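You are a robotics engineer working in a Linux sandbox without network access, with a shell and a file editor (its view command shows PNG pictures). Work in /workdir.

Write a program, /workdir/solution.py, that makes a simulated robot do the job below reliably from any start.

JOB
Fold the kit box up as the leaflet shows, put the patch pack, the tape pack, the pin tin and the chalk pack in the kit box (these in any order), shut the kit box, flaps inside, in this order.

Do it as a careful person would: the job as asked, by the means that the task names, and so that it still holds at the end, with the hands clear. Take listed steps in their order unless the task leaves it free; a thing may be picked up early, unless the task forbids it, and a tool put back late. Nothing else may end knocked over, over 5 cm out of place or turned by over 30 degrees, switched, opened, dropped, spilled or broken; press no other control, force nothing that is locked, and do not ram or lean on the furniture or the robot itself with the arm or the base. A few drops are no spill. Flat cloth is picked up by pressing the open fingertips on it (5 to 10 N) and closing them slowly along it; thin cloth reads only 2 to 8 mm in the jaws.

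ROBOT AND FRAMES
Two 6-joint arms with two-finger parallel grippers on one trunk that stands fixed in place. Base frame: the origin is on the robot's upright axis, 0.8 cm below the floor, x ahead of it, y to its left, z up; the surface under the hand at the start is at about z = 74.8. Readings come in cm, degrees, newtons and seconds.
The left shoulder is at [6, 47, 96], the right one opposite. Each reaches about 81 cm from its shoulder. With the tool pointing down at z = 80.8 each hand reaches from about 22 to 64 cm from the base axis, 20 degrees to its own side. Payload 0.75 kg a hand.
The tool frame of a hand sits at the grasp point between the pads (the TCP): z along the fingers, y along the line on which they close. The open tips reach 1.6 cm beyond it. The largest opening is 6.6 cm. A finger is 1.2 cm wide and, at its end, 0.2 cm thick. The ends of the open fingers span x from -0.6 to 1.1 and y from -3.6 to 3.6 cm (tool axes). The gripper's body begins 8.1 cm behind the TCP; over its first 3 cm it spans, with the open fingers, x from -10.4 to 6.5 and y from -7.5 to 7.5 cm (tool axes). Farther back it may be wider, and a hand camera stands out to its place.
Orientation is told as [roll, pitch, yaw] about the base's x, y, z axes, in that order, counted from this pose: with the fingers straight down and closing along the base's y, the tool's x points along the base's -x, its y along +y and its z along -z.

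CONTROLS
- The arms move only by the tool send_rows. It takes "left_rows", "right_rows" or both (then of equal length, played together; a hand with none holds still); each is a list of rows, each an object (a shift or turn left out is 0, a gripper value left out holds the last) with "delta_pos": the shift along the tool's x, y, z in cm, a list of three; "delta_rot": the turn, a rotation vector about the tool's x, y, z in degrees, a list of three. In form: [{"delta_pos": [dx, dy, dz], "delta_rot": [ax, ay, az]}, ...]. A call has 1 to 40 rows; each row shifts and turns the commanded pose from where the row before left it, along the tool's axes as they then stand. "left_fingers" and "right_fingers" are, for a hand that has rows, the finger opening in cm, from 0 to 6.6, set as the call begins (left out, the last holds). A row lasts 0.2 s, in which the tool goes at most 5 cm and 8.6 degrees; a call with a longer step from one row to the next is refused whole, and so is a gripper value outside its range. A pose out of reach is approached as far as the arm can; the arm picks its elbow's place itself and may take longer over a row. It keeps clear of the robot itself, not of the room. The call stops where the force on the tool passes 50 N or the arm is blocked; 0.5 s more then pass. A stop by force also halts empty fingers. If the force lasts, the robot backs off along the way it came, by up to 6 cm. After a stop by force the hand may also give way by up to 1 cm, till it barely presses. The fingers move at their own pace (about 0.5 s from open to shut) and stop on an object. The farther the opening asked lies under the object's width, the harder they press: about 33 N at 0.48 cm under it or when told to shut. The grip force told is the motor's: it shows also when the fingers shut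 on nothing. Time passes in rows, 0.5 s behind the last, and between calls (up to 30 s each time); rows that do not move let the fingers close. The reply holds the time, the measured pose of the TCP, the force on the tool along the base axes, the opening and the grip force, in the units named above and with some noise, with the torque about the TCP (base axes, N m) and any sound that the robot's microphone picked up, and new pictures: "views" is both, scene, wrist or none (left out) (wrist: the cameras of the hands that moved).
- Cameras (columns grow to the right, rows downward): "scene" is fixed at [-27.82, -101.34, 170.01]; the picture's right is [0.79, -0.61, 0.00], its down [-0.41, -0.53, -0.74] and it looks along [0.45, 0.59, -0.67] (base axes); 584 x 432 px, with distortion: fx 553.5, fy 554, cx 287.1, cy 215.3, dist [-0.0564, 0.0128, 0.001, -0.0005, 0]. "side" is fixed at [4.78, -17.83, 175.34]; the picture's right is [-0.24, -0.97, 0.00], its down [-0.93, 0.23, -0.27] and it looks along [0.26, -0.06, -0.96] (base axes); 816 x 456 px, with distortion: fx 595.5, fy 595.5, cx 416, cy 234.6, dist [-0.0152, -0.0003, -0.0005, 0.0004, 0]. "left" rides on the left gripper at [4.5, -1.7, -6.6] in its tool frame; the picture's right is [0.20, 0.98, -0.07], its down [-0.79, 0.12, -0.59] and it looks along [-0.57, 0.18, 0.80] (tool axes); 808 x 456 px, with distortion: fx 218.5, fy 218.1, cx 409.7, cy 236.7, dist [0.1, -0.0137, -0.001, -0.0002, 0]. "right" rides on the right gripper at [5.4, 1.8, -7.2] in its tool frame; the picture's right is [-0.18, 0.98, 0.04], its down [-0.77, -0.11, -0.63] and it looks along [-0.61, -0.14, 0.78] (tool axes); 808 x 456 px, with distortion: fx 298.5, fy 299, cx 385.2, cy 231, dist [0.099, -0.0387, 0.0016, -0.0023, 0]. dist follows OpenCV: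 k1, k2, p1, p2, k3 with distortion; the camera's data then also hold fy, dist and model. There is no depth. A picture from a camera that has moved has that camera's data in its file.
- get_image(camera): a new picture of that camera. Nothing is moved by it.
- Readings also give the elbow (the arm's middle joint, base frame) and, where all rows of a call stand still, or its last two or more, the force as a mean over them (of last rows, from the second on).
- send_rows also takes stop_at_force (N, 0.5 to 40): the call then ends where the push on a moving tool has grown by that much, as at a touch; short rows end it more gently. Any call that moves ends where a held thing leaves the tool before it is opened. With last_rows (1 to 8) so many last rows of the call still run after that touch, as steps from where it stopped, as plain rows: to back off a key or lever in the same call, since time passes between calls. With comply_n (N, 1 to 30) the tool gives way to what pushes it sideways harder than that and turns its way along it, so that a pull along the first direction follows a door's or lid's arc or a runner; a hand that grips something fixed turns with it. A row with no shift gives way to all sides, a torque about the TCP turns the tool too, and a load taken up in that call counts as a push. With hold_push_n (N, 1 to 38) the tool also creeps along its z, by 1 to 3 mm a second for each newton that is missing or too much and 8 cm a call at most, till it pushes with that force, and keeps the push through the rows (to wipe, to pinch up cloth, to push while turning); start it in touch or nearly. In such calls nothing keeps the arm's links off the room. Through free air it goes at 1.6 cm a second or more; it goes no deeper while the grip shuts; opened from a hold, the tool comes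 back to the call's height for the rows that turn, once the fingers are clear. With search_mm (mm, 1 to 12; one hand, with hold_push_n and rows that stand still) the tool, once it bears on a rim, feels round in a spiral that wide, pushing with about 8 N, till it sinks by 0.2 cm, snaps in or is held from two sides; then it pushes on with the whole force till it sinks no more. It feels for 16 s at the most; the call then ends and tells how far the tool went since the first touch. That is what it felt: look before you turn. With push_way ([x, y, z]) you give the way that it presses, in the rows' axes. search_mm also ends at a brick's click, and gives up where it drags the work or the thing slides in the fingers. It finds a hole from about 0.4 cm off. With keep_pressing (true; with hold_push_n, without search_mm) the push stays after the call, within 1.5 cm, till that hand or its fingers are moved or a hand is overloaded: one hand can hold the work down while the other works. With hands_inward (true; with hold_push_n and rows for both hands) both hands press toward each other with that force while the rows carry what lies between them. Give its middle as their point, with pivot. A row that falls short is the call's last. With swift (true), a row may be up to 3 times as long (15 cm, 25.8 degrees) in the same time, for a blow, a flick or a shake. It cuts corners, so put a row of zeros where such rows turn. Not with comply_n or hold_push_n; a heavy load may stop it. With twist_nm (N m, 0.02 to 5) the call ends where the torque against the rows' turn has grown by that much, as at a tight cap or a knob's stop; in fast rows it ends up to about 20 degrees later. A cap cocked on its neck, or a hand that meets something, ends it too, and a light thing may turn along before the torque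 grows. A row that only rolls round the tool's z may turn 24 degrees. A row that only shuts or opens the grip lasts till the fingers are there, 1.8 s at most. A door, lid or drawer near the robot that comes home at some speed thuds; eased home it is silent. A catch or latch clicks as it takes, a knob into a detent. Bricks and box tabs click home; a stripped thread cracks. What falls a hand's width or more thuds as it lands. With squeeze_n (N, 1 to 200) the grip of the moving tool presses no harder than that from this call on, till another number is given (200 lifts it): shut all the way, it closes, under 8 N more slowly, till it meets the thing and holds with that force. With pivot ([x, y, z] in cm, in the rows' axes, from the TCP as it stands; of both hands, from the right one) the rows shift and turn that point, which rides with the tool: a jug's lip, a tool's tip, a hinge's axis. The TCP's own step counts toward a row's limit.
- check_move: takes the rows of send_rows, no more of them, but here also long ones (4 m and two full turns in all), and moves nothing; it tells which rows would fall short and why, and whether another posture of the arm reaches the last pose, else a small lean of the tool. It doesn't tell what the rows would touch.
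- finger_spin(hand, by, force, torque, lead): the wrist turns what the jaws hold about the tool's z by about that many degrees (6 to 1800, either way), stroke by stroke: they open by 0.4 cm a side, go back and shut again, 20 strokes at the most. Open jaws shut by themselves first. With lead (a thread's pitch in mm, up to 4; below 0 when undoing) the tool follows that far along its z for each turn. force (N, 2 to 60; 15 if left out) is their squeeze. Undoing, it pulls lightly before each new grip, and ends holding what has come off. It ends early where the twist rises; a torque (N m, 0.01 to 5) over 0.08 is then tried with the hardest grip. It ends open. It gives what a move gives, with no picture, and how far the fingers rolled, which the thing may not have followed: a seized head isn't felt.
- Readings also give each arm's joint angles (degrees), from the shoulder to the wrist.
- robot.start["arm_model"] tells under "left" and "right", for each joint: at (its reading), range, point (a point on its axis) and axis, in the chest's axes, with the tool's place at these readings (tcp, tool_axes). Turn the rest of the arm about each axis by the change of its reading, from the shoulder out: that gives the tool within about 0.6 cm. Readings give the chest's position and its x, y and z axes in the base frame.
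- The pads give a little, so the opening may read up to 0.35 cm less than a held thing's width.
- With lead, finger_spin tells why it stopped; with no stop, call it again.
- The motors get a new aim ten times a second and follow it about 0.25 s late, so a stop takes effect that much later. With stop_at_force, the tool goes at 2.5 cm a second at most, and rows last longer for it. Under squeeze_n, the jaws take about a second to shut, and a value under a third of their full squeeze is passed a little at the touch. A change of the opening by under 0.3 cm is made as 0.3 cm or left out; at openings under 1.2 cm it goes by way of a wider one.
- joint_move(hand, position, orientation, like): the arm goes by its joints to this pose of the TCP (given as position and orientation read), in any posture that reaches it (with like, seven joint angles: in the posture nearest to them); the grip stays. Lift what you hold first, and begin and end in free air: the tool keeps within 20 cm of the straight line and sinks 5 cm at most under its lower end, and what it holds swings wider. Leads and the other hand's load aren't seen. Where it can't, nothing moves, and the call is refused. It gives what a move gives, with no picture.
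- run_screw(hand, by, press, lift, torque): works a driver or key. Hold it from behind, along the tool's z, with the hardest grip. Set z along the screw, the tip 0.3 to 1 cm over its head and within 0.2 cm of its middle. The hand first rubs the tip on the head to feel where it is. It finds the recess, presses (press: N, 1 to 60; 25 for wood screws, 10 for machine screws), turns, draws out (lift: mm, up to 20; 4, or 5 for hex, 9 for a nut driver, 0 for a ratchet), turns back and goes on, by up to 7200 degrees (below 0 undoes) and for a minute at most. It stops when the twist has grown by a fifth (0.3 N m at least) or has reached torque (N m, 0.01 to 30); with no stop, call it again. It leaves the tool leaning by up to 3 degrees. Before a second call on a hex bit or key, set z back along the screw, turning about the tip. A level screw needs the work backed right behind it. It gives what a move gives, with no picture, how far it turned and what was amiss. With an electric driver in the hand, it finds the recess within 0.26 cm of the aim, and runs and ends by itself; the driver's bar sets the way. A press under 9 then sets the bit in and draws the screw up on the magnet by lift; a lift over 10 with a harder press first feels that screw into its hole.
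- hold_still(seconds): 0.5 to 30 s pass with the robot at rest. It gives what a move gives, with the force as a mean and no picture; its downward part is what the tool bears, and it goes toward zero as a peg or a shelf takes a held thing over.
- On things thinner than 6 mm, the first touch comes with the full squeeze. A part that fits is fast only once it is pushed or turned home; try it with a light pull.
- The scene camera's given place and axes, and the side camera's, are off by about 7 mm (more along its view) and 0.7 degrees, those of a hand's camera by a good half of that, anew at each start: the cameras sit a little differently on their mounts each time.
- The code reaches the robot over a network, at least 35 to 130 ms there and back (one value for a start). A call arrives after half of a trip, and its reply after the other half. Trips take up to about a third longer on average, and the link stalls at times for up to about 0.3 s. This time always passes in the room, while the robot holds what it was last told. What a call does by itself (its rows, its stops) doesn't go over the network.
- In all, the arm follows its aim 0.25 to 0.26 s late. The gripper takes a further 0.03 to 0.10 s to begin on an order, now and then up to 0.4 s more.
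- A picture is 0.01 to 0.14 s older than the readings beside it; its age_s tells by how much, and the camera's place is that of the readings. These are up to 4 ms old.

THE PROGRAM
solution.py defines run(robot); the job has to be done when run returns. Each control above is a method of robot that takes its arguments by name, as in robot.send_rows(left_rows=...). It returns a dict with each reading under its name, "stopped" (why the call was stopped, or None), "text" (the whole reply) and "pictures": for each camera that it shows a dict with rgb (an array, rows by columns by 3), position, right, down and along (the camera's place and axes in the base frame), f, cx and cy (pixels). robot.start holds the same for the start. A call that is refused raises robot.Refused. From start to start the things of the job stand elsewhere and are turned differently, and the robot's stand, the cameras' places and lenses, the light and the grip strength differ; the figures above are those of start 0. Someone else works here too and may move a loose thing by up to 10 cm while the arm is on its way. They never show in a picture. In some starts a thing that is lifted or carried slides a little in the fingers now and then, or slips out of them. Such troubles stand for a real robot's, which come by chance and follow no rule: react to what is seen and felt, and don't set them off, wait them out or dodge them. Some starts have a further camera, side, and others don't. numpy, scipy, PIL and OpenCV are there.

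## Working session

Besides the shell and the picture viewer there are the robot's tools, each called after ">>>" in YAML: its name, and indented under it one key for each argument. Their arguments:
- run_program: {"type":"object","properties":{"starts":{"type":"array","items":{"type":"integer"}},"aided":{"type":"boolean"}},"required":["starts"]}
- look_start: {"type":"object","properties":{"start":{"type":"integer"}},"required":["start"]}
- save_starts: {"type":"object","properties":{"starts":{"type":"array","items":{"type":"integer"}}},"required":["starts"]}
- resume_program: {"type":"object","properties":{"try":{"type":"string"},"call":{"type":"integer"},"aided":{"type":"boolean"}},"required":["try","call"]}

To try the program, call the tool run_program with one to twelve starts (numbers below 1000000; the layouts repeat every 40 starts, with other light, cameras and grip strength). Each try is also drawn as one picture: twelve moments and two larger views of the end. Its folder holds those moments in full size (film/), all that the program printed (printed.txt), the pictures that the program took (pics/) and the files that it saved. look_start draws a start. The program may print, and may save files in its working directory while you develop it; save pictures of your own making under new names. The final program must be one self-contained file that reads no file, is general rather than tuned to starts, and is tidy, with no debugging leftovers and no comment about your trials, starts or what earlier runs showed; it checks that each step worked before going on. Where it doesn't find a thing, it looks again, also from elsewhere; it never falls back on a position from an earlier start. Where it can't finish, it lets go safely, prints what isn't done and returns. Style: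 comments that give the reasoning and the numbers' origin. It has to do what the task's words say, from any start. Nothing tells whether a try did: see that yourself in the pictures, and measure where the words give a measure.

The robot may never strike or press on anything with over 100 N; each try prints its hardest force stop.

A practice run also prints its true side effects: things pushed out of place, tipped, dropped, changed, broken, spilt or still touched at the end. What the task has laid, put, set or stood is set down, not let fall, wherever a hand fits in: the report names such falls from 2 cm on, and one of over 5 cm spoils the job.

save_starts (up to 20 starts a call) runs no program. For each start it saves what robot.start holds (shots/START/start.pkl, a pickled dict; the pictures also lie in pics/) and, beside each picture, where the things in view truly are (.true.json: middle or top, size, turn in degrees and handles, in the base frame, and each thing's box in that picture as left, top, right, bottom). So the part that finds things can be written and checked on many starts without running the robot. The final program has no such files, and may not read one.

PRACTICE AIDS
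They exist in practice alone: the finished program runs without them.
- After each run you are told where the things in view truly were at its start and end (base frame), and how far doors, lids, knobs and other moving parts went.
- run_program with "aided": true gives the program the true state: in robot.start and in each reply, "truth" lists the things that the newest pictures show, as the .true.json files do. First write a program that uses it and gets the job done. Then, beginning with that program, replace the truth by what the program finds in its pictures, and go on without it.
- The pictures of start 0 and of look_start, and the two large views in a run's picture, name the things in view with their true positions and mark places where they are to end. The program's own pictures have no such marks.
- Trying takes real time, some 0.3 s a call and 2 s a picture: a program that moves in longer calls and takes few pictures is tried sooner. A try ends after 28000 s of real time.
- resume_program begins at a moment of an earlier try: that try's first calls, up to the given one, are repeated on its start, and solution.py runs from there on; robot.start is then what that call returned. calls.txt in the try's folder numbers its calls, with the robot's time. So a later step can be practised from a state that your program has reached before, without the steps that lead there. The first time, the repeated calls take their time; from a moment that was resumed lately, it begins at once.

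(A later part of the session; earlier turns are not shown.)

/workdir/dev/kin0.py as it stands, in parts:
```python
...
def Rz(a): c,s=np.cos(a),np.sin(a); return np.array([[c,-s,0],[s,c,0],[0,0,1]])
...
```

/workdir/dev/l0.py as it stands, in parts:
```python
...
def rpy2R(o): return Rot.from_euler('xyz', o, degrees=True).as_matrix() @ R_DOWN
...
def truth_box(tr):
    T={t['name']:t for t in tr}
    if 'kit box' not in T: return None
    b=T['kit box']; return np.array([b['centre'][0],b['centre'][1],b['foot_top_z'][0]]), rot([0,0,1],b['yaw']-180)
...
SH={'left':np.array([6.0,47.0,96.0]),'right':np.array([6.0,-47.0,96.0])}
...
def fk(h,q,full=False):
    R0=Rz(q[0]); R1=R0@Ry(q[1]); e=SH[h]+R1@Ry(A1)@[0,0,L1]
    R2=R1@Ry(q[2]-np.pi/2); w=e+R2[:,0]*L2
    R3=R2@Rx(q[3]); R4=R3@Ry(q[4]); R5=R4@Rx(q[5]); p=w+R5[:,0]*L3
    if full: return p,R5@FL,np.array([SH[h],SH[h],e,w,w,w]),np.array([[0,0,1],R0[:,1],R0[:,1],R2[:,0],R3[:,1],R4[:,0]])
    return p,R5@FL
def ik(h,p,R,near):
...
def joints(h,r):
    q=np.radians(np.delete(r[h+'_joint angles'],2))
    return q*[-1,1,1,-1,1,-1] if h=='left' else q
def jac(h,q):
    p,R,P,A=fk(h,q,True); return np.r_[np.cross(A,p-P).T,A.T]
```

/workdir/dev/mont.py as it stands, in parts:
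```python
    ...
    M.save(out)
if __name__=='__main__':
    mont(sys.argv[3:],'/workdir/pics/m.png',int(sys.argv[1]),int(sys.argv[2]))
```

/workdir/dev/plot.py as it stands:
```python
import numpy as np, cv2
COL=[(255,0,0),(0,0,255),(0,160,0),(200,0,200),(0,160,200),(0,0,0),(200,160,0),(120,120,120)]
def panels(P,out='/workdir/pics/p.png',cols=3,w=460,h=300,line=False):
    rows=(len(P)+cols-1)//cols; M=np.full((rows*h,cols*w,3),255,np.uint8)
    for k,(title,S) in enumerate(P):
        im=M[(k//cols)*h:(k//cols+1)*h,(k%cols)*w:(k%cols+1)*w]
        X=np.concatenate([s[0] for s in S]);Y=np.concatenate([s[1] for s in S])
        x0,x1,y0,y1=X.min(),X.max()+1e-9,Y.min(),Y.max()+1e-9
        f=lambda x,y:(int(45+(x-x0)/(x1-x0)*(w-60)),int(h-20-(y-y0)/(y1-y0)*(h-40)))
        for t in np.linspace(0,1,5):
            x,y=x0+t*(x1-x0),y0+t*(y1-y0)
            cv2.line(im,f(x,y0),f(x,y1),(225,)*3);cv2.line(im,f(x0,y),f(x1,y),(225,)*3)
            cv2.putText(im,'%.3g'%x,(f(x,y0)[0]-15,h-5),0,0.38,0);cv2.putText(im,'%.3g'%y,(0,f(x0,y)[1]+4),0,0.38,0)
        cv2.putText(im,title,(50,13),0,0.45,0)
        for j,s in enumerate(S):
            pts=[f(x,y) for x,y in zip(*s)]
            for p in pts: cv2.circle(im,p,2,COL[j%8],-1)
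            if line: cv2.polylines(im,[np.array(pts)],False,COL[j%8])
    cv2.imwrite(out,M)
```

View /workdir/pics/m.png

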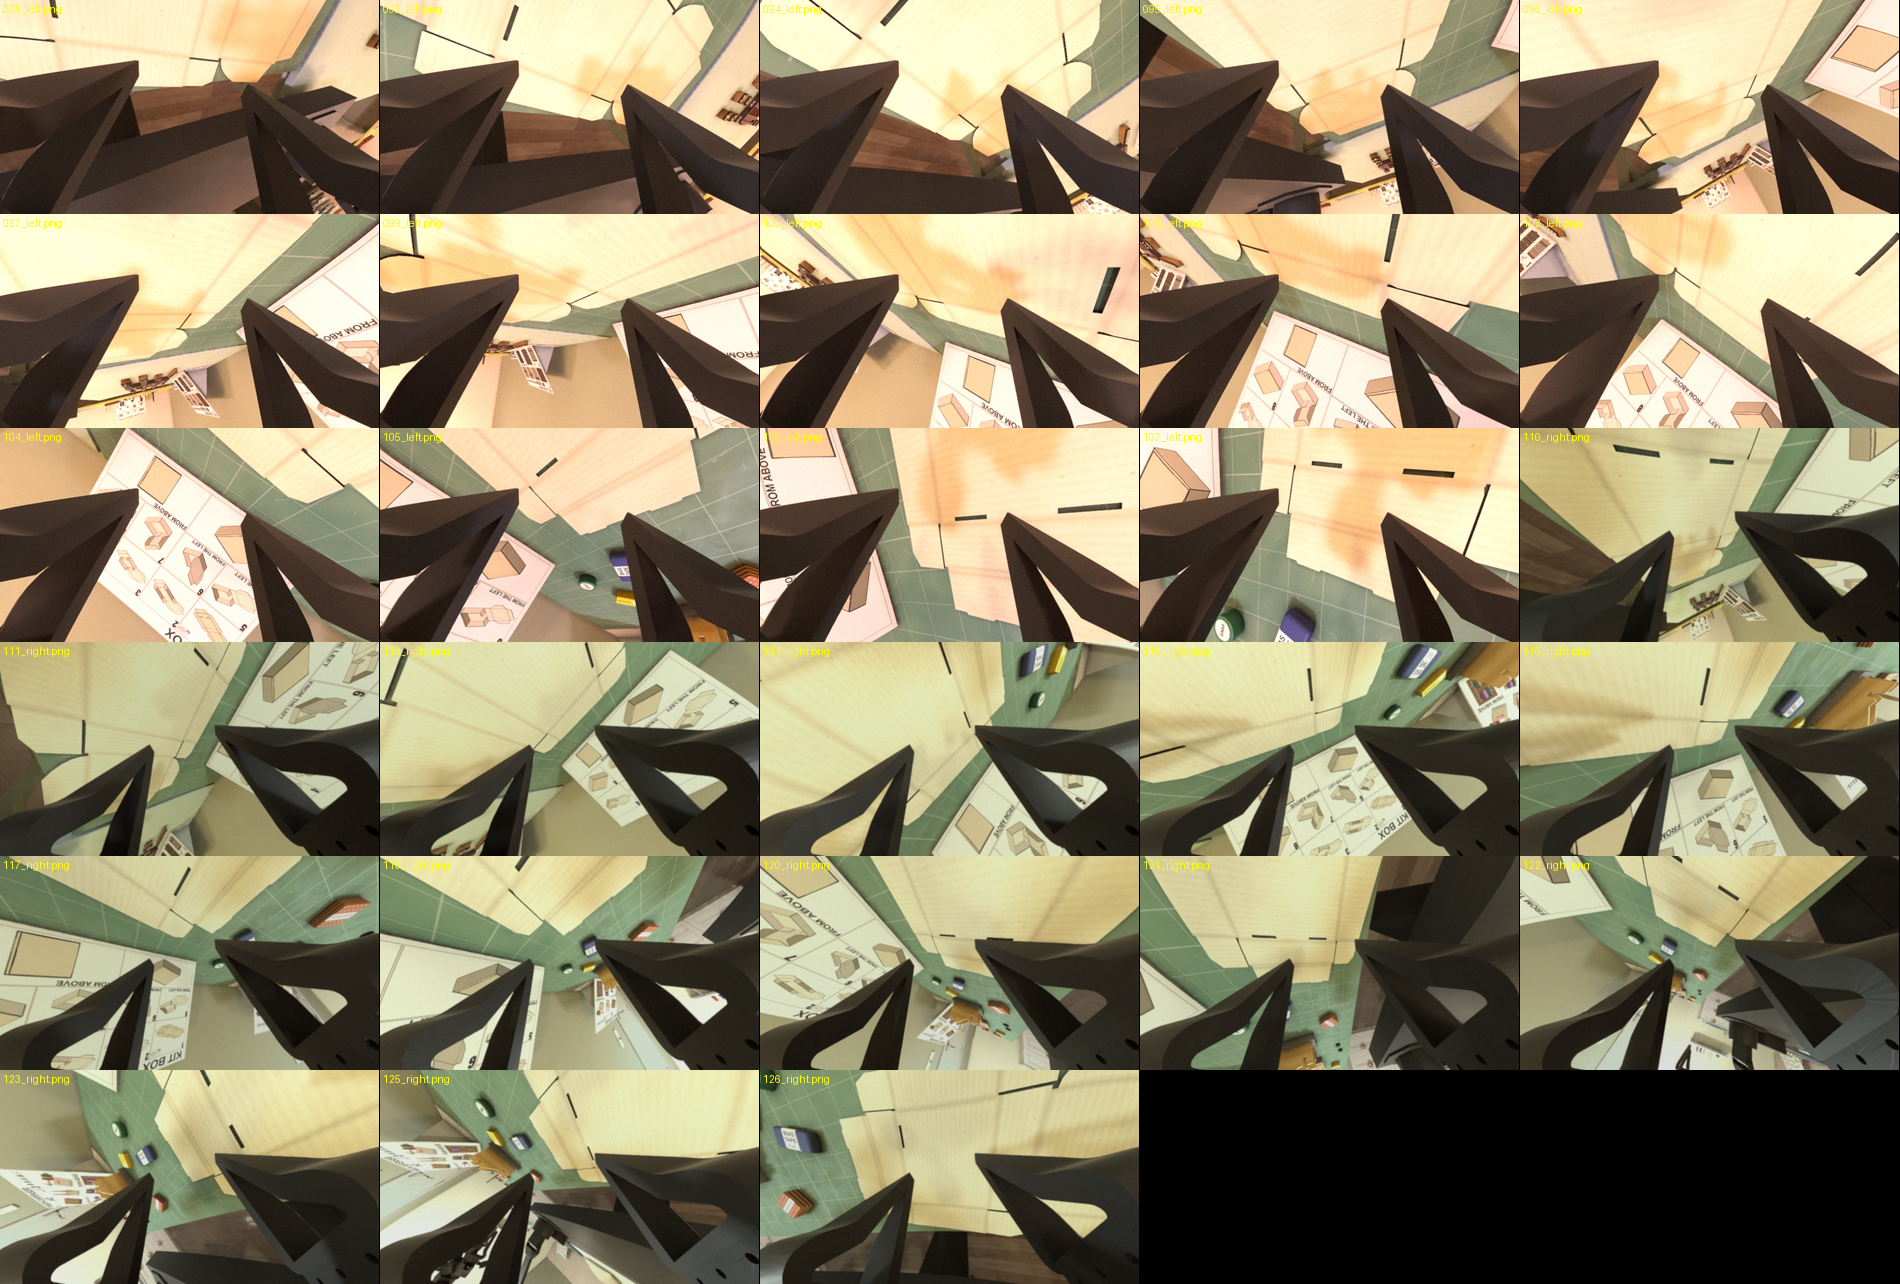

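```bash
cd /workdir/dev; cat > cam0.py <<'EOF'
def camR(c): return np.c_[c['right'],c['down'],c['along']]
def project(c,P,pose=None):
    p,R=pose if pose is not None else (np.asarray(c['position']),camR(c))
    X=(np.asarray(P,float)-p)@R; z=np.maximum(X[...,2],1e-3); x=X[...,0]/z; y=X[...,1]/z
    k1,k2,p1,p2,k3=c['dist']; r2=x*x+y*y; s=1+r2*(k1+r2*(k2+r2*k3))
    u=x*s+2*p1*x*y+p2*(r2+2*x*x); v=y*s+p1*(r2+2*y*y)+2*p2*x*y
    ok=(X[...,2]>0.5)&(1+r2*(3*k1+r2*(5*k2+7*r2*k3))>0.3)&(r2<6)
    return np.where(ok[...,None],np.stack([c['f']*u+c['cx'],c['fy']*v+c['cy']],-1),-1e4)
EOF
cat lib0.py kin0.py cam0.py > l0.py
cat > a4.py <<'EOF'
from l0 import *
import json,glob
def load(i):
    s=pickle.load(open(f'../shots/{i}/start.pkl','rb')); T={}
    for f in glob.glob(f'../shots/{i}/pics/*.true.json'):
        for t in json.load(open(f))['things']: T[t['name']]=t
    return s,T
if __name__=='__main__':
    S=10
    Y,X=np.meshgrid(np.arange(-36*S,22*S+1)/S,np.arange(-16*S,16*S+1)/S)
    ims=[]
    for i in range(40):
        s,T=load(i); o,B=truth_box(T.values()); c=s['pictures']['side']
        print(i,[(k[:2],v['model'][0],int(v['f']),v['dist'][:2].tolist()) for k,v in s['pictures'].items() if k in('left','right') or v['model']!='radial']) if i<12 or any(v['model']!='radial' for v in s['pictures'].values()) else 0
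        uv=project(c,o+np.stack([X,Y,X*0+0.3],-1)@B.T).astype(np.float32)
        ims.append(cv2.remap(c['rgb'],uv[...,0],uv[...,1],cv2.INTER_CUBIC))
    ref=ims[1][...,0].astype(np.float32); out=[];Ws=[]
    for im in ims:
        g=im[...,0].astype(np.float32)
        try:
            W=np.eye(2,3,dtype=np.float32)
            m=cv2.erode((im[...,1]>np.percentile(im[...,1],90)*0.42).astype(np.uint8),np.ones((9,9)))
            m=cv2.morphologyEx(m,cv2.MORPH_CLOSE,np.ones((21,21)))
            for bl in (21,5): cc,W=cv2.findTransformECC(ref,g,W,cv2.MOTION_AFFINE,(3,60,1e-6),m,bl)
            if cc>0.85: out.append(cv2.warpAffine(g/np.percentile(g,85),W,g.shape[::-1],flags=cv2.INTER_CUBIC|cv2.WARP_INVERSE_MAP)); Ws.append(W)
        except cv2.error: pass
    W=np.median(Ws,0); print(len(out),W)
    A=cv2.warpAffine(np.percentile(out,60,axis=0).astype(np.float32),W*3,(580*3,320*3),flags=cv2.INTER_CUBIC)
    A=cv2.cvtColor(np.clip((A-0.3)*330,0,255).astype(np.uint8),cv2.COLOR_GRAY2BGR)
    for y in range(-36,23):
        for x in range(-16,17): cv2.circle(A,((y+36)*30,(x+16)*30),2 if x%5==0 and y%5==0 else 1,(0,0,255),-1)
        if y%5==0: cv2.putText(A,str(y),((y+36)*30-8,15),0,0.5,(0,255,255))
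    for x in range(-15,16,5): cv2.putText(A,str(x),(0,(x+16)*30+4),0,0.5,(0,255,255))
    cv2.imwrite('../pics/p.png',A)
EOF
python3 a4.py
```

```text
0 [('ri', 'r', 298, [0.099, -0.0387]), ('le', 'r', 218, [0.1, -0.0137])]
1 [('ri', 'r', 280, [0.0417, -0.0186]), ('le', 'r', 265, [0.0834, -0.0276])]
2 [('ri', 'r', 322, [0.0672, -0.0386]), ('le', 'r', 264, [0.0581, -0.0134])]
3 [('ri', 'r', 254, [0.0618, -0.0196]), ('le', 'r', 240, [0.1, -0.0253])]
4 [('ri', 'r', 224, [0.1, -0.0171]), ('le', 'r', 243, [0.0527, -0.0156])]
5 [('ri', 'r', 225, [0.0473, -0.0059]), ('le', 'r', 253, [0.0732, 0.0074])]
6 [('ri', 'r', 277, [0.0642, -0.0261]), ('le', 'r', 216, [0.1, -0.0139])]
7 [('ri', 'r', 258, [0.0931, -0.0286]), ('le', 'r', 222, [0.1, -0.018])]
8 [('ri', 'r', 232, [0.0512, -0.0053]), ('le', 'r', 224, [0.1, -0.0198])]
9 [('ri', 'r', 241, [0.0549, -0.0125]), ('le', 'r', 258, [0.0833, -0.0253])]
10 [('ri', 'r', 254, [0.1, -0.025]), ('le', 'r', 215, [0.0606, -0.0064])]
11 [('ri', 'r', 228, [0.0578, -0.0119]), ('le', 'r', 333, [0.0606, -0.0376])]
17 [[ 1.   -0.    1.24]
 [ 0.01  1.01  1.84]]
```

View /workdir/pics/p.png

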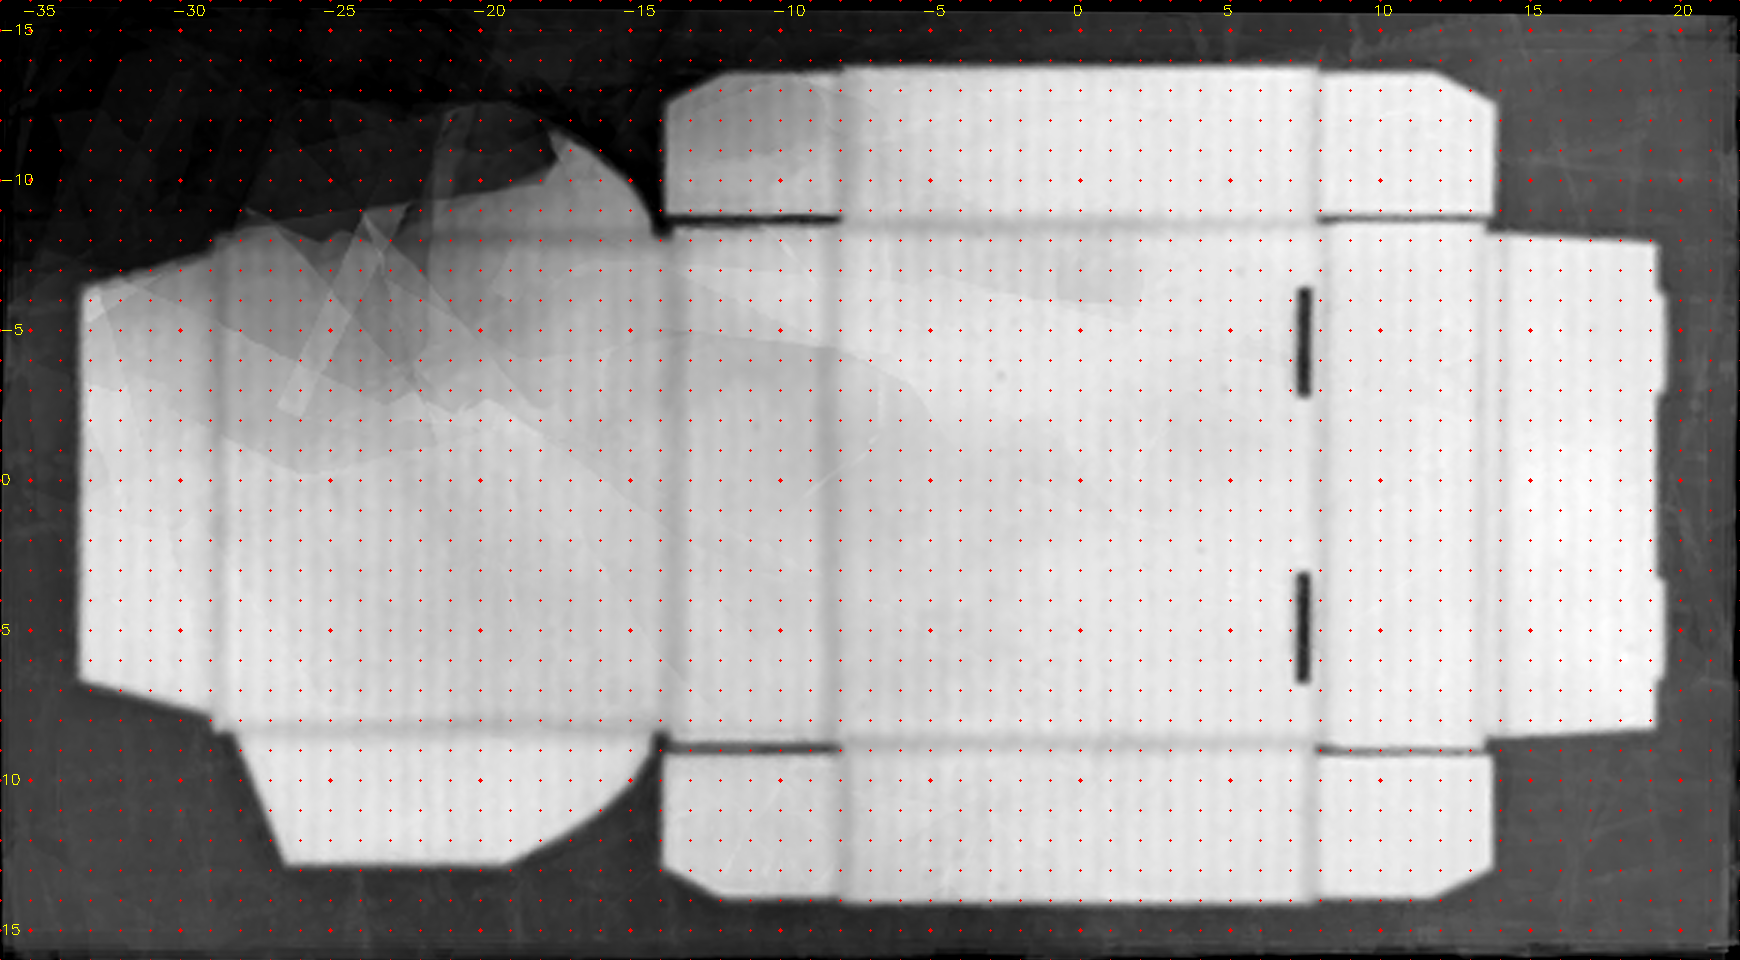

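```bash
cd /workdir/dev; cat > a5.py <<'EOF'
from l0 import *
from plot import *
from scipy.optimize import least_squares
np.set_printoptions(precision=3)
def grav(h,q):
    p,R,P,A=fk(h,q,True)
    ms=[(1,0.8,0.3*P[1]+0.7*P[2]),(2,0.75,0.4*P[2]+0.6*P[3]),(5,0.75,P[3]+R[:,2]*8.0-R[:,0]*1.0)]
    return np.array([sum(m*9.81*np.cross((x-P[j])/100,[0,0,-1])@A[j] for k,m,x in ms if k>=j) for j in range(6)])
rows=[]
for k,(st,h) in enumerate([(s,h) for s in (21,23,35) for h in SH]):
    L=pickle.load(open(f'../runs/005_start{st}/log.pkl','rb'))
    qp=None;cp=None
    for c,r in L:
        q=joints(h,r); q=ik(h,np.array(r[h+'_position']),rpy2R(r[h+'_orientation']),q); qc=ik(h,*c[h],q)
        if qp is not None and np.abs(qc-qp).max()>0.003:
            t=0.85; qb=ik(h,cp[0]+(c[h][0]-cp[0])*t,cp[1]@Rot.from_rotvec(Rot.from_matrix(cp[1].T@c[h][1]).as_rotvec()*t).as_matrix(),qc)
            W=np.r_[np.array(r[h+'_wrist_force'])/100,r[h+'_moment']]
            rows.append([np.degrees(qc-qm),np.degrees(qc-qb),np.degrees(qc-q),q,grav(h,q),np.full(6,k),jac(h,q).T@W])
        qp,qm,cp=qc,q,c[h]
X=np.array(rows);PP=[]
for j in range(6):
    d,dl,e,q,g,k,tau=X[:,:,j].T; m=(np.abs(d)>1.2)&(d*dl>0); s=np.sign(d)
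    A=np.c_[np.ones(len(d)),q,g,s,s*np.abs(g),np.clip(dl,-1,1)]
    c=least_squares(lambda c:np.r_[(A@c-e)[m],c*0.01],np.zeros(6),loss='soft_l1',f_scale=0.2).x; res=e-A@c
    print(j,c,'rms',np.std(res[m]),np.array([res[m&(k==i)].mean() for i in range(6)]),'g',np.abs(g).mean(), 'kp',np.polyfit(e,tau,1))
    PP.append(('tau/e j%d'%j,[(e[k==i].clip(-2,2),tau[k==i]) for i in range(6)]))
    PP.append(('res/q j%d'%j,[(q[m&(k==i)],(res+c[1]*q)[m&(k==i)].clip(-2,2)) for i in range(6)]))
panels(PP,cols=4,w=400,h=260)
EOF
python3 a5.py
```

```text
0 [ 0.059  0.009  0.     0.185  0.    -0.157] rms 0.18385297513290583 [ 0.021 -0.037 -0.018  0.098 -0.037 -0.019] g 0.0 kp [-0.159  0.019]
1 [ 0.716  0.02  -0.143  0.256  0.087 -0.053] rms 0.22295726580246497 [-0.047  0.205 -0.217  0.106 -0.122  0.126] g 4.873443425912611 kp [-0.342  0.213]
2 [ 1.12  -0.381 -0.187  0.583 -0.045 -0.038] rms 0.3005999817650196 [ 0.079 -0.115  0.266 -0.11   0.146 -0.233] g 3.3608551349020805 kp [-1.577 -0.27 ]
3 [-0.298 -0.809 -2.036  0.412 -0.505 -0.279] rms 0.4611857962568022 [ 0.135  0.065  0.145 -0.36   0.187 -0.237] g 0.07425879043265443 kp [-0.026 -0.005]
4 [-0.218  0.235  0.394  0.425 -0.34  -0.174] rms 0.3009866498166475 [-0.035  0.087 -0.224  0.167 -0.182  0.197] g 0.19324643910844996 kp [-0.06   0.018]
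5 [ 0.166 -0.063  1.92   0.193  0.821 -0.04 ] rms 0.4528548176449496 [-0.131  0.087 -0.204  0.279 -0.157  0.162] g 0.010765915510584112 kp [0.    0.001]
```

View /workdir/pics/p.png

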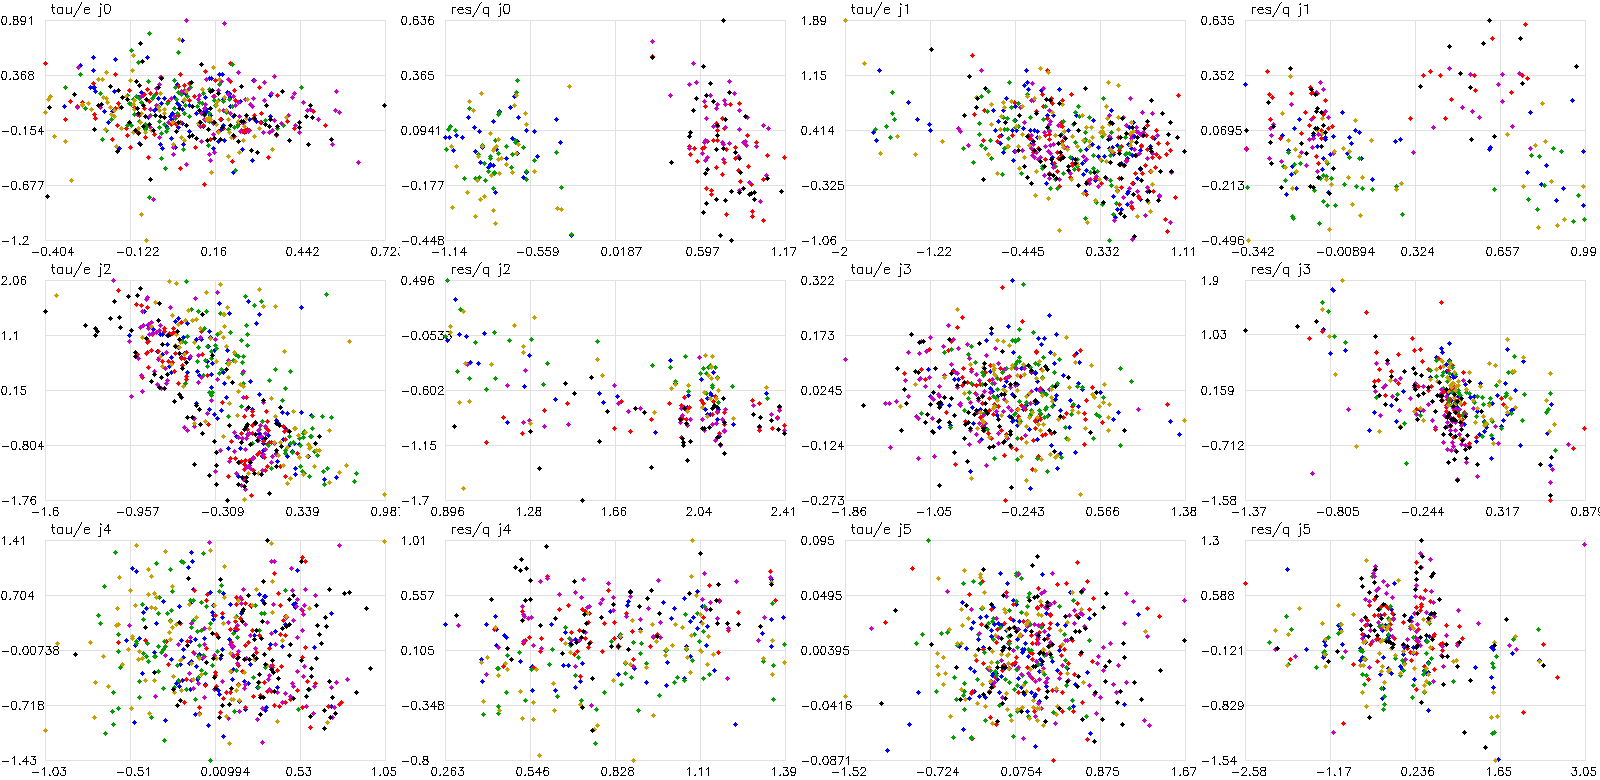

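```bash
cd /workdir/dev; cat > a6.py <<'EOF'
from l0 import *
from plot import *
from scipy.optimize import least_squares
np.set_printoptions(precision=3)
def grav(h,q):
    p,R,P,A=fk(h,q,True)
    ms=[(1,0.8,0.3*P[1]+0.7*P[2]),(2,0.75,0.4*P[2]+0.6*P[3]),(5,0.75,P[3]+R[:,2]*8.0-R[:,0]*1.0)]
    return np.array([sum(m*9.81*np.cross((x-P[j])/100,[0,0,-1])@A[j] for k,m,x in ms if k>=j) for j in range(6)])
A=[];Y=[];J=[];K=[]
for k,(st,h) in enumerate([(s,h) for s in (21,23,35) for h in SH]):
    L=pickle.load(open(f'../runs/005_start{st}/log.pkl','rb')); s0=pickle.load(open(f'../shots/{st}/start.pkl','rb'))
    print(k,s0[h+'_orientation'],s0[h+'_position'])
    qp=None;cp=None
    for n,(c,r) in enumerate(L):
        q=joints(h,r); q=ik(h,np.array(r[h+'_position']),rpy2R(r[h+'_orientation']),q); qc=ik(h,*c[h],q)
        if qp is not None and np.abs(qc-qp).max()>0.003:
            t=0.85; qb=ik(h,cp[0]+(c[h][0]-cp[0])*t,cp[1]@Rot.from_rotvec(Rot.from_matrix(cp[1].T@c[h][1]).as_rotvec()*t).as_matrix(),qc)
            d,dl,e,g=np.degrees(qc-qm),np.degrees(qc-qb),np.degrees(qc-q),grav(h,q)
            T=np.eye(6); T[:3,3:]=np.cross(np.eye(3),c[h][0]-s0[h+'_position']).T; T[:,3:]*=np.pi/180
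            G=-np.degrees(np.linalg.solve(jac(h,q),T))
            for j in range(6):
                if abs(d[j])>1.2 and d[j]*dl[j]>0:
                    a=np.zeros(72); s=np.sign(d[j]); a[j*6:j*6+6]=[0,0,g[j],s,s*abs(g[j]),np.clip(dl[j],-1,1)]; a[36+k*6:42+k*6]=G[j]; A.append(a);Y.append(e[j]);J.append(j);K.append((k,n))
        qp,qm,cp=qc,q,c[h]
A=np.array(A);Y=np.array(Y);J=np.array(J);K=np.array(K)
c=least_squares(lambda c:np.r_[A@c-Y,c*0.05],np.zeros(72),loss='soft_l1',f_scale=0.2).x; r=Y-A@c
print(c.reshape(12,6)); print([r[J==j].std() for j in range(6)])
panels([('j%d'%j,[(K[(J==j)&(K[:,0]==k),1],r[(J==j)&(K[:,0]==k)]) for k in (1,3,5)]) for j in range(6)],cols=2,w=700,h=200,line=True)
EOF
python3 a6.py
```

```text
0 [0.6, 0.7, -0.2] [36.56, 20.07, 98.53]
1 [-0.7, 0.6, 0.3] [34.56, -6.32, 99.71]
2 [0.4, 0.7, -0.1] [35.1, 22.47, 99.18]
3 [-0.9, 0.4, 0.3] [28.33, -4.79, 93.96]
4 [0.6, 0.8, -0.2] [36.56, 20.04, 101.06]
5 [-0.9, 0.5, 0.3] [28.06, -6.31, 93.49]
[[ 0.     0.     0.     0.168  0.    -0.1  ]
 [-0.    -0.    -0.152  0.166  0.094 -0.002]
 [-0.    -0.    -0.114  0.878 -0.153  0.038]
 [ 0.    -0.    -0.754  0.228 -0.546 -0.037]
 [ 0.    -0.    -0.304  0.309 -0.369 -0.014]
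 [ 0.    -0.    -3.277  0.146 -2.547  0.1  ]
 [ 0.045 -0.099  0.681 -0.668 -0.887 -0.056]
 [-0.077 -0.006  0.91   0.912 -0.759  0.118]
 [ 0.111 -0.097  0.621 -0.521 -0.811 -0.098]
 [ 0.071  0.119  0.882  1.138 -0.573 -0.019]
 [ 0.063 -0.053  0.705 -0.607 -0.846 -0.041]
 [-0.066  0.117  0.788  1.067 -0.619  0.149]]
[np.float64(0.1498526978207431), np.float64(0.1597931318245621), np.float64(0.23217484503674726), np.float64(0.2698671319016426), np.float64(0.2180247773785859), np.float64(0.3192203168994564)]
```

```bash
cd /workdir/dev; cat > vis0.py <<'EOF'
from scipy.optimize import least_squares
def grav(h,q):
    p,R,P,A=fk(h,q,True)
    ms=[(1,0.8,0.3*P[1]+0.7*P[2]),(2,0.75,0.4*P[2]+0.6*P[3]),(5,0.75,P[3]+R[:,2]*8.0-R[:,0]*1.0)]
    return np.array([sum(m*9.81*np.cross((x-P[j])/100,[0,0,-1])@A[j] for k,m,x in ms if k>=j) for j in range(6)])
HALF=[(3.1,19.2),(3.2,19.5),(6.3,19.5),(6.4,19.2),(8.05,19.2),(8.4,14.15),(8.4,13.5),(8.7,13.5),(8.7,7.9),(8.95,7.9),(8.95,13.8),(12.7,13.8),(13.75,11.9),(13.75,7.85),(13.95,7.85),(13.95,-7.85),(13.75,-7.85),(13.75,-11.9),(12.7,-13.8),(8.95,-13.8),(8.95,-7.9),(8.55,-7.9),(8.55,-13.5),(8.2,-13.5),(8.2,-14.1),(9.0,-14.4),(10.2,-15.4),(11.5,-17.1),(12.6,-19.0),(12.6,-26.4),(8.2,-28.1),(8.2,-28.8),(7.6,-28.8),(6.5,-33.3)]
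def outline(step=0.5):
    loops=[HALF+[(-x,y) for x,y in HALF[::-1]]]+[[(a,7.25),(b,7.25),(b,7.7),(a,7.7)] for a,b in ((2.95,6.6),(-6.6,-2.95))]
    P=[];N=[];I=[];k=0
    for L in loops:
        L=np.array(L)
        for a,b in zip(L,np.roll(L,-1,0)):
            l=np.linalg.norm(b-a); n=int((l-0.3)/step+0.5); t=(b-a)/l
            for s in (np.arange(n)+0.5)/max(n,1): P.append(np.r_[a+t*(0.15+s*(l-0.3)),0.3]); N.append([-t[1],t[0],0]); I.append(k)
            k+=1
    return np.array(P),np.array(N),np.array(I)
def samp(im,uv): return cv2.remap(im,uv[...,0].astype(np.float32),uv[...,1].astype(np.float32),cv2.INTER_LINEAR,borderMode=cv2.BORDER_REPLICATE)
def find_edges(c,img,bad,P,N,pose,rng):
    T=np.cross(N,[0,0,1.]); uv=project(c,P,pose); t=project(c,P+T*0.05,pose)-uv; n=np.c_[t[:,1],-t[:,0]]; n/=np.linalg.norm(n,axis=1)[:,None]+1e-9
    n*=np.sign(np.sum(n*(project(c,P+N*0.05,pose)-uv),1))[:,None]
    s=np.arange(-rng-1,rng+1.01,0.5); L=samp(img,uv[:,None]+n[:,None]*s[None,:,None]); g=L[:,:-4]-L[:,4:]; s=s[2:-2]
    k=np.clip((g*(1-0.4*(s/rng)**2)).argmax(1),1,len(s)-2); i=np.arange(len(k)); a,b,d=g[i,k-1],g[i,k],g[i,k+1]
    off=s[k]+0.25*np.clip((a-d)/np.minimum(a-2*b+d,-1e-6),-2,2); m=uv+n*off[:,None]; H,W=img.shape
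    ok=(b>0.12*L.max(1))&(m[:,0]>3)&(m[:,0]<W-4)&(m[:,1]>3)&(m[:,1]<H-4)&(samp(bad,m[:,None])[:,0]==0)&(np.abs(off)<rng-0.5)
    return ok,m,n
EOF
cat lib0.py kin0.py cam0.py vis0.py > l0.py
cat > a7.py <<'EOF'
from l0 import *
import sys
P0,N0,I0=outline()
ALL={}
for st in (21,23,35):
  L=pickle.load(open(f'../runs/005_start{st}/log.pkl','rb'))
  for h in SH:
    V=[r for c,r in L if h in r['pictures']]; o,B=[x for x in (truth_box(r['truth']) for r in V) if x][0]
    P=o+P0@B.T; N=N0@B.T
    mx=np.max([cv2.GaussianBlur(r['pictures'][h]['rgb'],(0,0),1).max(2) for r in V],0); bad=cv2.dilate((mx<100).astype(np.uint8),np.ones((9,9)))
    out=[];ims=[]
    for r in V:
        c=r['pictures'][h]; img=cv2.GaussianBlur(c['rgb'][...,0].astype(np.float32),(0,0),0.7)
        p,R=np.array(r[h+'_position']),rpy2R(r[h+'_orientation'])
        def pose(x): dR=Rot.from_rotvec(np.radians(x[3:])).as_matrix(); return p+x[:3]+dR@(c['position']-p),dR@camR(c)
        x=np.zeros(6)
        for rg in (40,30,20,12,8,5,3,3):
            ok,m,n=find_edges(c,img,bad,P,N,pose(x),rg)
            s=least_squares(lambda x:np.r_[np.sum((project(c,P[ok],pose(x))-m[ok])*n[ok],1),x*[3,3,3,.4,.4,.4]*rg/8],x,loss='cauchy',f_scale=rg/5); x=s.x
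        sd=np.sqrt(np.diag(np.linalg.inv(s.jac.T@s.jac)))
        q=ik(h,p,R,joints(h,r)); H=Rz(q[0]).T
        if st==21: print(h[0],np.degrees(q).astype(int),ok.sum(),'%.2f'%np.median(np.abs(s.fun)),H@x[:3],H@x[3:],sd[[0,3]])
        out.append(dict(c={k:v for k,v in c.items()},q=q,p=p,R=R,ok=ok,m=m,n=n,o=o,B=B,x=x,bad=bad))
        im=c['rgb'][...,::-1].copy()
        for u,k in zip(project(c,P,pose(x)),ok): cv2.circle(im,tuple(np.round(u).astype(int)),2,(255,0,0) if k else (0,0,255),-1)
        ims.append(im)
    ALL[st,h]=out
pickle.dump(ALL,open('cal.pkl','wb'))
EOF
python3 a7.py
```

```text
l [-61  43  60 -11  53 131] 146 0.28 [ 0.4  -0.87  0.48] [-1.08 -1.54  1.57] [0.08 0.26]
l [-62  35  79   4  39 106] 207 0.31 [ 0.39 -0.91  0.2 ] [-1.57 -1.77  1.17] [0.04 0.07]
l [-62  44  67   5  49  86] 200 0.34 [ 0.51 -0.9   0.19] [-1.41 -1.73  1.2 ] [0.03 0.09]
l [-60  50  52  -2  57  71] 193 0.29 [ 0.84 -1.01  0.3 ] [-1.23 -1.81  1.3 ] [0.07 0.1 ]
l [-65  46  72  25  31  30] 203 0.20 [ 0.88 -0.88  0.26] [-1.72 -1.86  0.66] [0.05 0.08]
l [-58  51  61   9  39  28] 142 0.16 [ 0.63 -0.6   0.42] [-1.48 -1.96  0.97] [0.19 0.31]
l [-63  56  54   9  36   2] 136 0.20 [ 0.85 -0.4   0.44] [-1.5  -2.03  0.98] [0.06 0.07]
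l [-53  56  57 -29  38  10] 136 0.20 [0.47 0.14 0.42] [-0.9  -1.65  2.28] [0.12 0.2 ]
l [-48  53  58 -22  40  -6] 157 0.31 [0.27 0.15 0.29] [-0.88 -1.83  1.97] [0.04 0.06]
l [-55  48  58 -21  48 -38] 132 0.17 [0.31 0.02 0.26] [-0.94 -1.58  2.  ] [0.11 0.2 ]
l [-56  48  56  19  37 -71] 57 0.09 [-0.1  -0.02  0.07] [-1.14 -2.27  0.89] [0.17 0.97]
l [-58  48  54  10  70 -89] 122 0.18 [-0.15 -0.31 -0.09] [-0.95 -2.26  0.87] [0.09 0.15]
l [-51  46  71 -18  31 -89] 117 0.14 [-0.17  0.07  0.07] [-0.69 -1.92  2.1 ] [0.07 0.13]
l [-49  35  95 -31  15 -91] 120 0.17 [-0.23  0.2  -0.02] [-0.53 -1.61  2.5 ] [0.04 0.19]
r [ 59  42  71 -20  69 148] 210 0.16 [-0.77 -0.62 -0.11] [-0.61  2.01  1.47] [0.07 0.06]
r [ 56  17 108 -28  38 135] 230 0.26 [-0.62 -1.03 -0.3 ] [-0.77  1.97  1.56] [0.05 0.09]
r [ 54  17 109 -32  36 116] 150 0.16 [-0.43 -1.2  -0.24] [-1.14  2.39  1.23] [0.06 0.16]
r [ 38  25 112  50  23  20] 120 0.12 [-0.03 -0.18 -0.5 ] [0.16 1.05 3.21] [0.07 0.1 ]
r [ 47  31  94 -12  20  58] 132 0.17 [-0.11 -0.9  -0.56] [-1.46  2.42  1.6 ] [0.06 0.09]
r [40 40 82 18 33 10] 111 0.14 [-0.08 -0.44 -0.36] [-1.11  2.2   2.24] [0.1  0.29]
r [49 35 76 -8 42 14] 124 0.10 [-0.02 -0.66 -0.3 ] [-1.72  2.78  1.17] [0.13 0.37]
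r [ 43  43  66  19  45 -22] 105 0.09 [ 0.08 -0.27 -0.34] [-1.89  2.18  2.01] [0.08 0.33]
r [ 60  26 104 -48  31  15] 130 0.14 [ 0.17 -1.2  -0.01] [-2.28  2.33  0.48] [0.14 0.16]
r [ 54  43  62   4  77 -45] 178 0.18 [ 0.02 -0.49 -0.24] [-1.18  2.26  2.03] [0.09 0.14]
r [ 58  24  98  -3  24 -54] 140 0.14 [ 0.14 -0.53 -0.43] [-1.6  2.5  1.6] [0.11 0.21]
r [ 67  32  96 -53  26 -31] 104 0.14 [ 0.12 -0.92 -0.24] [-2.72  1.73  0.15] [0.11 0.31]
r [  43   20  107   46   23 -147] 156 0.21 [ 0.15  0.37 -0.32] [-0.64  0.83  2.82] [0.1 0.2]
r [  52   22  111  -27   23 -104] 170 0.22 [-0.1  -0.47 -0.47] [-2.09  1.7   1.21] [0.04 0.09]
```

```bash
cd /workdir/dev; cat > a8.py <<'EOF'
from l0 import *
import sys
P0,N0,I0=outline(); ALL=pickle.load(open('cal.pkl','rb'))
def rv(x): return cv2.Rodrigues(np.radians(x))[0]
for (st,h),V in ALL.items():
    for v in V: v['g']=grav(h,v['q'])
    mp=np.mean([v['R'].T@(v['c']['position']-v['p']) for v in V],0); mR=Rot.from_matrix([v['R'].T@camR(v['c']) for v in V]).mean().as_matrix()
    for v in V: v['mp'],v['mR']=mp,mR
def campose(h,v,x):
    p,R=fk(h,v['q']+np.radians(x[:6]+x[6:12]*v['g']+x[21:27]*np.tanh(v['g']/0.03))); p=p+x[18:21]
    return p+R@(v['mp']+x[12:15]),R@rv(x[15:18])@v['mR']
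def res(st,X):
    out=[]
    for k,h in enumerate(SH):
        for v in ALL[st,h]:
            P=v['o']+X[54:57]+P0[v['ok']]@(v['B']@Rz(np.radians(X[57]))).T
            out.append(np.sum((project(v['c'],P,campose(h,v,X[k*27:k*27+27]))-v['m'][v['ok']])*v['n'][v['ok']],1))
    return out
E={}
for name,sd in (('off+cam',[3]*6+[1e-3]*6+[.4]*3+[.5]*3+[1e-3]*9),('+flex',[3]*6+[.5,.5,.5,3,3,3]+[.4]*3+[.5]*3+[1e-3]*9),('+base',[3]*6+[.5,.5,.5,3,3,3]+[.4]*3+[.5]*3+[1]*3+[1e-3]*6),('+lash',[3]*6+[.5,.5,.5,3,3,3]+[.4]*3+[.5]*3+[1e-3]*3+[.5]*6)):
  sd=np.array(sd*2+[.05,.05,.05,.3]); print(name)
  for st in (21,23,35):
    X=np.zeros(58)
    for loss,fs in (('soft_l1',3),('cauchy',1)): X=least_squares(lambda X:np.r_[np.concatenate(res(st,X)),X/sd*np.where(sd<0.01,1,1)],X,loss=lambda z:(lambda t,n:np.where(np.arange(len(z))<len(z)-58,[2*(t**.5-1),t**-.5,-.5*t**-1.5],[z,z*0+1,z*0]))(1+z,0),f_scale=fs/2,max_nfev=15).x
    r=res(st,X); print(st,'med',np.array([np.median(np.abs(np.concatenate(r[k*14:k*14+14]))) for k in (0,1)]),X[54:])
    for k in (0,1): x=X[k*27:k*27+27]; print('  ',x[:6],x[7:11],x[12:15],x[15:18],x[18:21] if name=='+base' else x[24:27] if name=='+lash' else '')
EOF
time python3 a8.py
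```

```text
off+cam
21 med [0.42 0.3 ] [-0.18 -0.44  0.1  -1.07]
   [-0.46 -0.16  0.13 -1.21 -1.75 -0.29] [ 0.  0.  0. -0.] [-0.3   0.25  0.06] [ 0.04 -0.22 -0.04] 
   [-0.68  0.08 -0.01 -0.5   2.03 -1.41] [-0. -0.  0. -0.] [-0.34 -0.2   0.04] [ 0.25  0.52 -0.02] 
23 med [0.39 0.34] [0.16 0.14 0.06 0.05]
   [ 1.31 -0.27  0.3  -2.92  0.42  0.94] [ 0.  0.  0. -0.] [-0.13 -0.03  0.29] [ 0.37 -0.14  0.04] 
   [-0.04  0.    0.01  0.49 -0.58  0.14] [ 0.  0.  0. -0.] [ 0.68  0.75 -0.68] [ 0.22 -0.21 -0.08] 
35 med [0.5  0.31] [ 0.53 -0.06  0.03  0.04]
   [ 0.64 -0.61  0.45 -2.6  -2.26 -3.5 ] [ 0. -0. -0. -0.] [-0.13  0.15  0.09] [-0.18 -0.54 -0.11] 
   [-1.19 -0.39  0.22  2.71 -0.77 -0.54] [ 0.  0. -0. -0.] [-0.05 -0.17  0.35] [-0.29 -0.37  0.01] 
+flex
21 med [0.37 0.3 ] [-0.14 -0.35  0.13 -1.06]
   [-0.4  -0.24 -0.24 -1.21 -1.9  -0.22] [-0.02  0.22 -0.1  -0.04] [-0.29  0.27  0.12] [ 0.07 -0.23 -0.04] 
   [-0.65  0.32 -0.15 -0.51  2.09 -1.4 ] [-0.02 -0.02  0.01 -0.04] [-0.32 -0.19  0.03] [ 0.26  0.49 -0.02] 
23 med [0.35 0.36] [-0.01  0.01  0.14 -0.11]
   [ 1.12 -0.66  0.46 -2.9   0.66  0.93] [ 0.03 -0.05  0.29 -0.66] [-0.12 -0.03  0.3 ] [ 0.38 -0.14  0.03] 
   [-0.03 -1.23  0.71  0.53 -0.71  0.22] [ 0.09 -0.01  0.37  0.1 ] [ 0.67  0.74 -0.62] [ 0.22 -0.21 -0.08] 
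35 med [0.5  0.28] [ 0.41 -0.14  0.17  0.02]
   [ 0.51 -0.26  0.6  -2.57 -1.99 -3.54] [-0.   -0.17 -0.95 -0.71] [-0.15  0.15 -0.17] [-0.19 -0.45 -0.11] 
   [-1.18 -1.08  0.42  2.76 -0.83 -0.56] [ 0.04  0.07 -0.09 -0.06] [-0.07 -0.17  0.34] [-0.31 -0.37  0.01] 
+base
21 med [0.36 0.27] [-0.    0.    0.   -0.14]
   [ 0.52 -0.5  -0.23 -1.19 -1.78 -0.21] [-0.    0.21 -0.15 -0.21] [-0.3   0.27  0.05] [ 0.07 -0.22 -0.04] [-0.79 -0.18 -0.32]
   [ 0.32 -0.23  0.27 -0.48  2.04 -1.38] [ 0.02 -0.02  0.19 -0.01] [-0.34 -0.22  0.04] [ 0.21  0.51 -0.02] [ 0.89 -0.05 -0.15]
23 med [0.35 0.37] [-0.    0.    0.   -0.03]
   [ 1.17 -0.54  0.44 -2.89  0.66  0.9 ] [ 0.03 -0.07  0.34 -0.66] [-0.12 -0.03  0.32] [ 0.37 -0.13  0.03] [-0.07 -0.01 -0.11]
   [ 0.07 -1.57  0.77  0.54 -0.58  0.24] [ 0.11 -0.01  0.16 -0.24] [ 0.66  0.75 -0.75] [ 0.24 -0.18 -0.08] [ 0.1  -0.05 -0.42]
35 med [0.44 0.26] [ 0.   -0.    0.   -0.01]
   [ 0.62 -0.82  0.34 -2.55 -1.63 -3.42] [ 0.04 -0.18 -0.83 -0.89] [-0.16  0.14 -0.26] [-0.18 -0.41 -0.11] [-0.6   0.17 -0.67]
   [-1.19 -0.51  0.12  2.76 -0.79 -0.54] [ 0.01  0.04 -0.17 -0.04] [-0.06 -0.17  0.34] [-0.29 -0.36  0.01] [-0.51  0.04 -0.06]
+lash
21 med [0.37 0.28] [-0.1  -0.33  0.1  -1.01]
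   [-0.36 -0.21 -0.23 -1.21 -1.98 -0.22] [-0.02  0.22 -0.1  -0.02] [-0.29  0.27  0.13] [ 0.07 -0.23 -0.04] [ 0.    0.07 -0.02]
   [-0.66  0.44 -0.29 -0.48  2.11 -1.49] [-0.03 -0.   -0.89 -0.03] [-0.33 -0.2   0.04] [ 0.24  0.52 -0.02] [ 0.14  0.01 -0.04]
23 med [0.35 0.35] [-0.03  0.02  0.17 -0.16]
   [ 1.1  -0.72  0.44 -2.91  0.65  0.97] [ 0.04 -0.03  0.11 -0.67] [-0.11 -0.03  0.3 ] [ 0.39 -0.14  0.04] [ 0.03  0.02 -0.01]
   [-0.03 -1.15  0.84  0.55 -0.63  0.29] [ 0.08 -0.07  0.39 -0.54] [ 0.66  0.75 -0.63] [ 0.27 -0.22 -0.08] [0.01 0.11 0.19]
35 med [0.48 0.27] [ 0.38 -0.15  0.18 -0.01]
   [ 0.49 -0.2   0.52 -2.58 -1.49 -3.53] [-0.01 -0.15 -0.48 -0.79] [-0.14  0.15 -0.18] [-0.18 -0.44 -0.11] [-0.07 -0.49 -0.09]
   [-1.16 -1.11  0.4   2.76 -0.81 -0.53] [ 0.04  0.09  0.56 -0.23] [-0.07 -0.18  0.33] [-0.33 -0.37  0.01] [-0.06  0.03  0.09]
real	0m43.431s
user	1m3.904s
sys	0m0.253s
```

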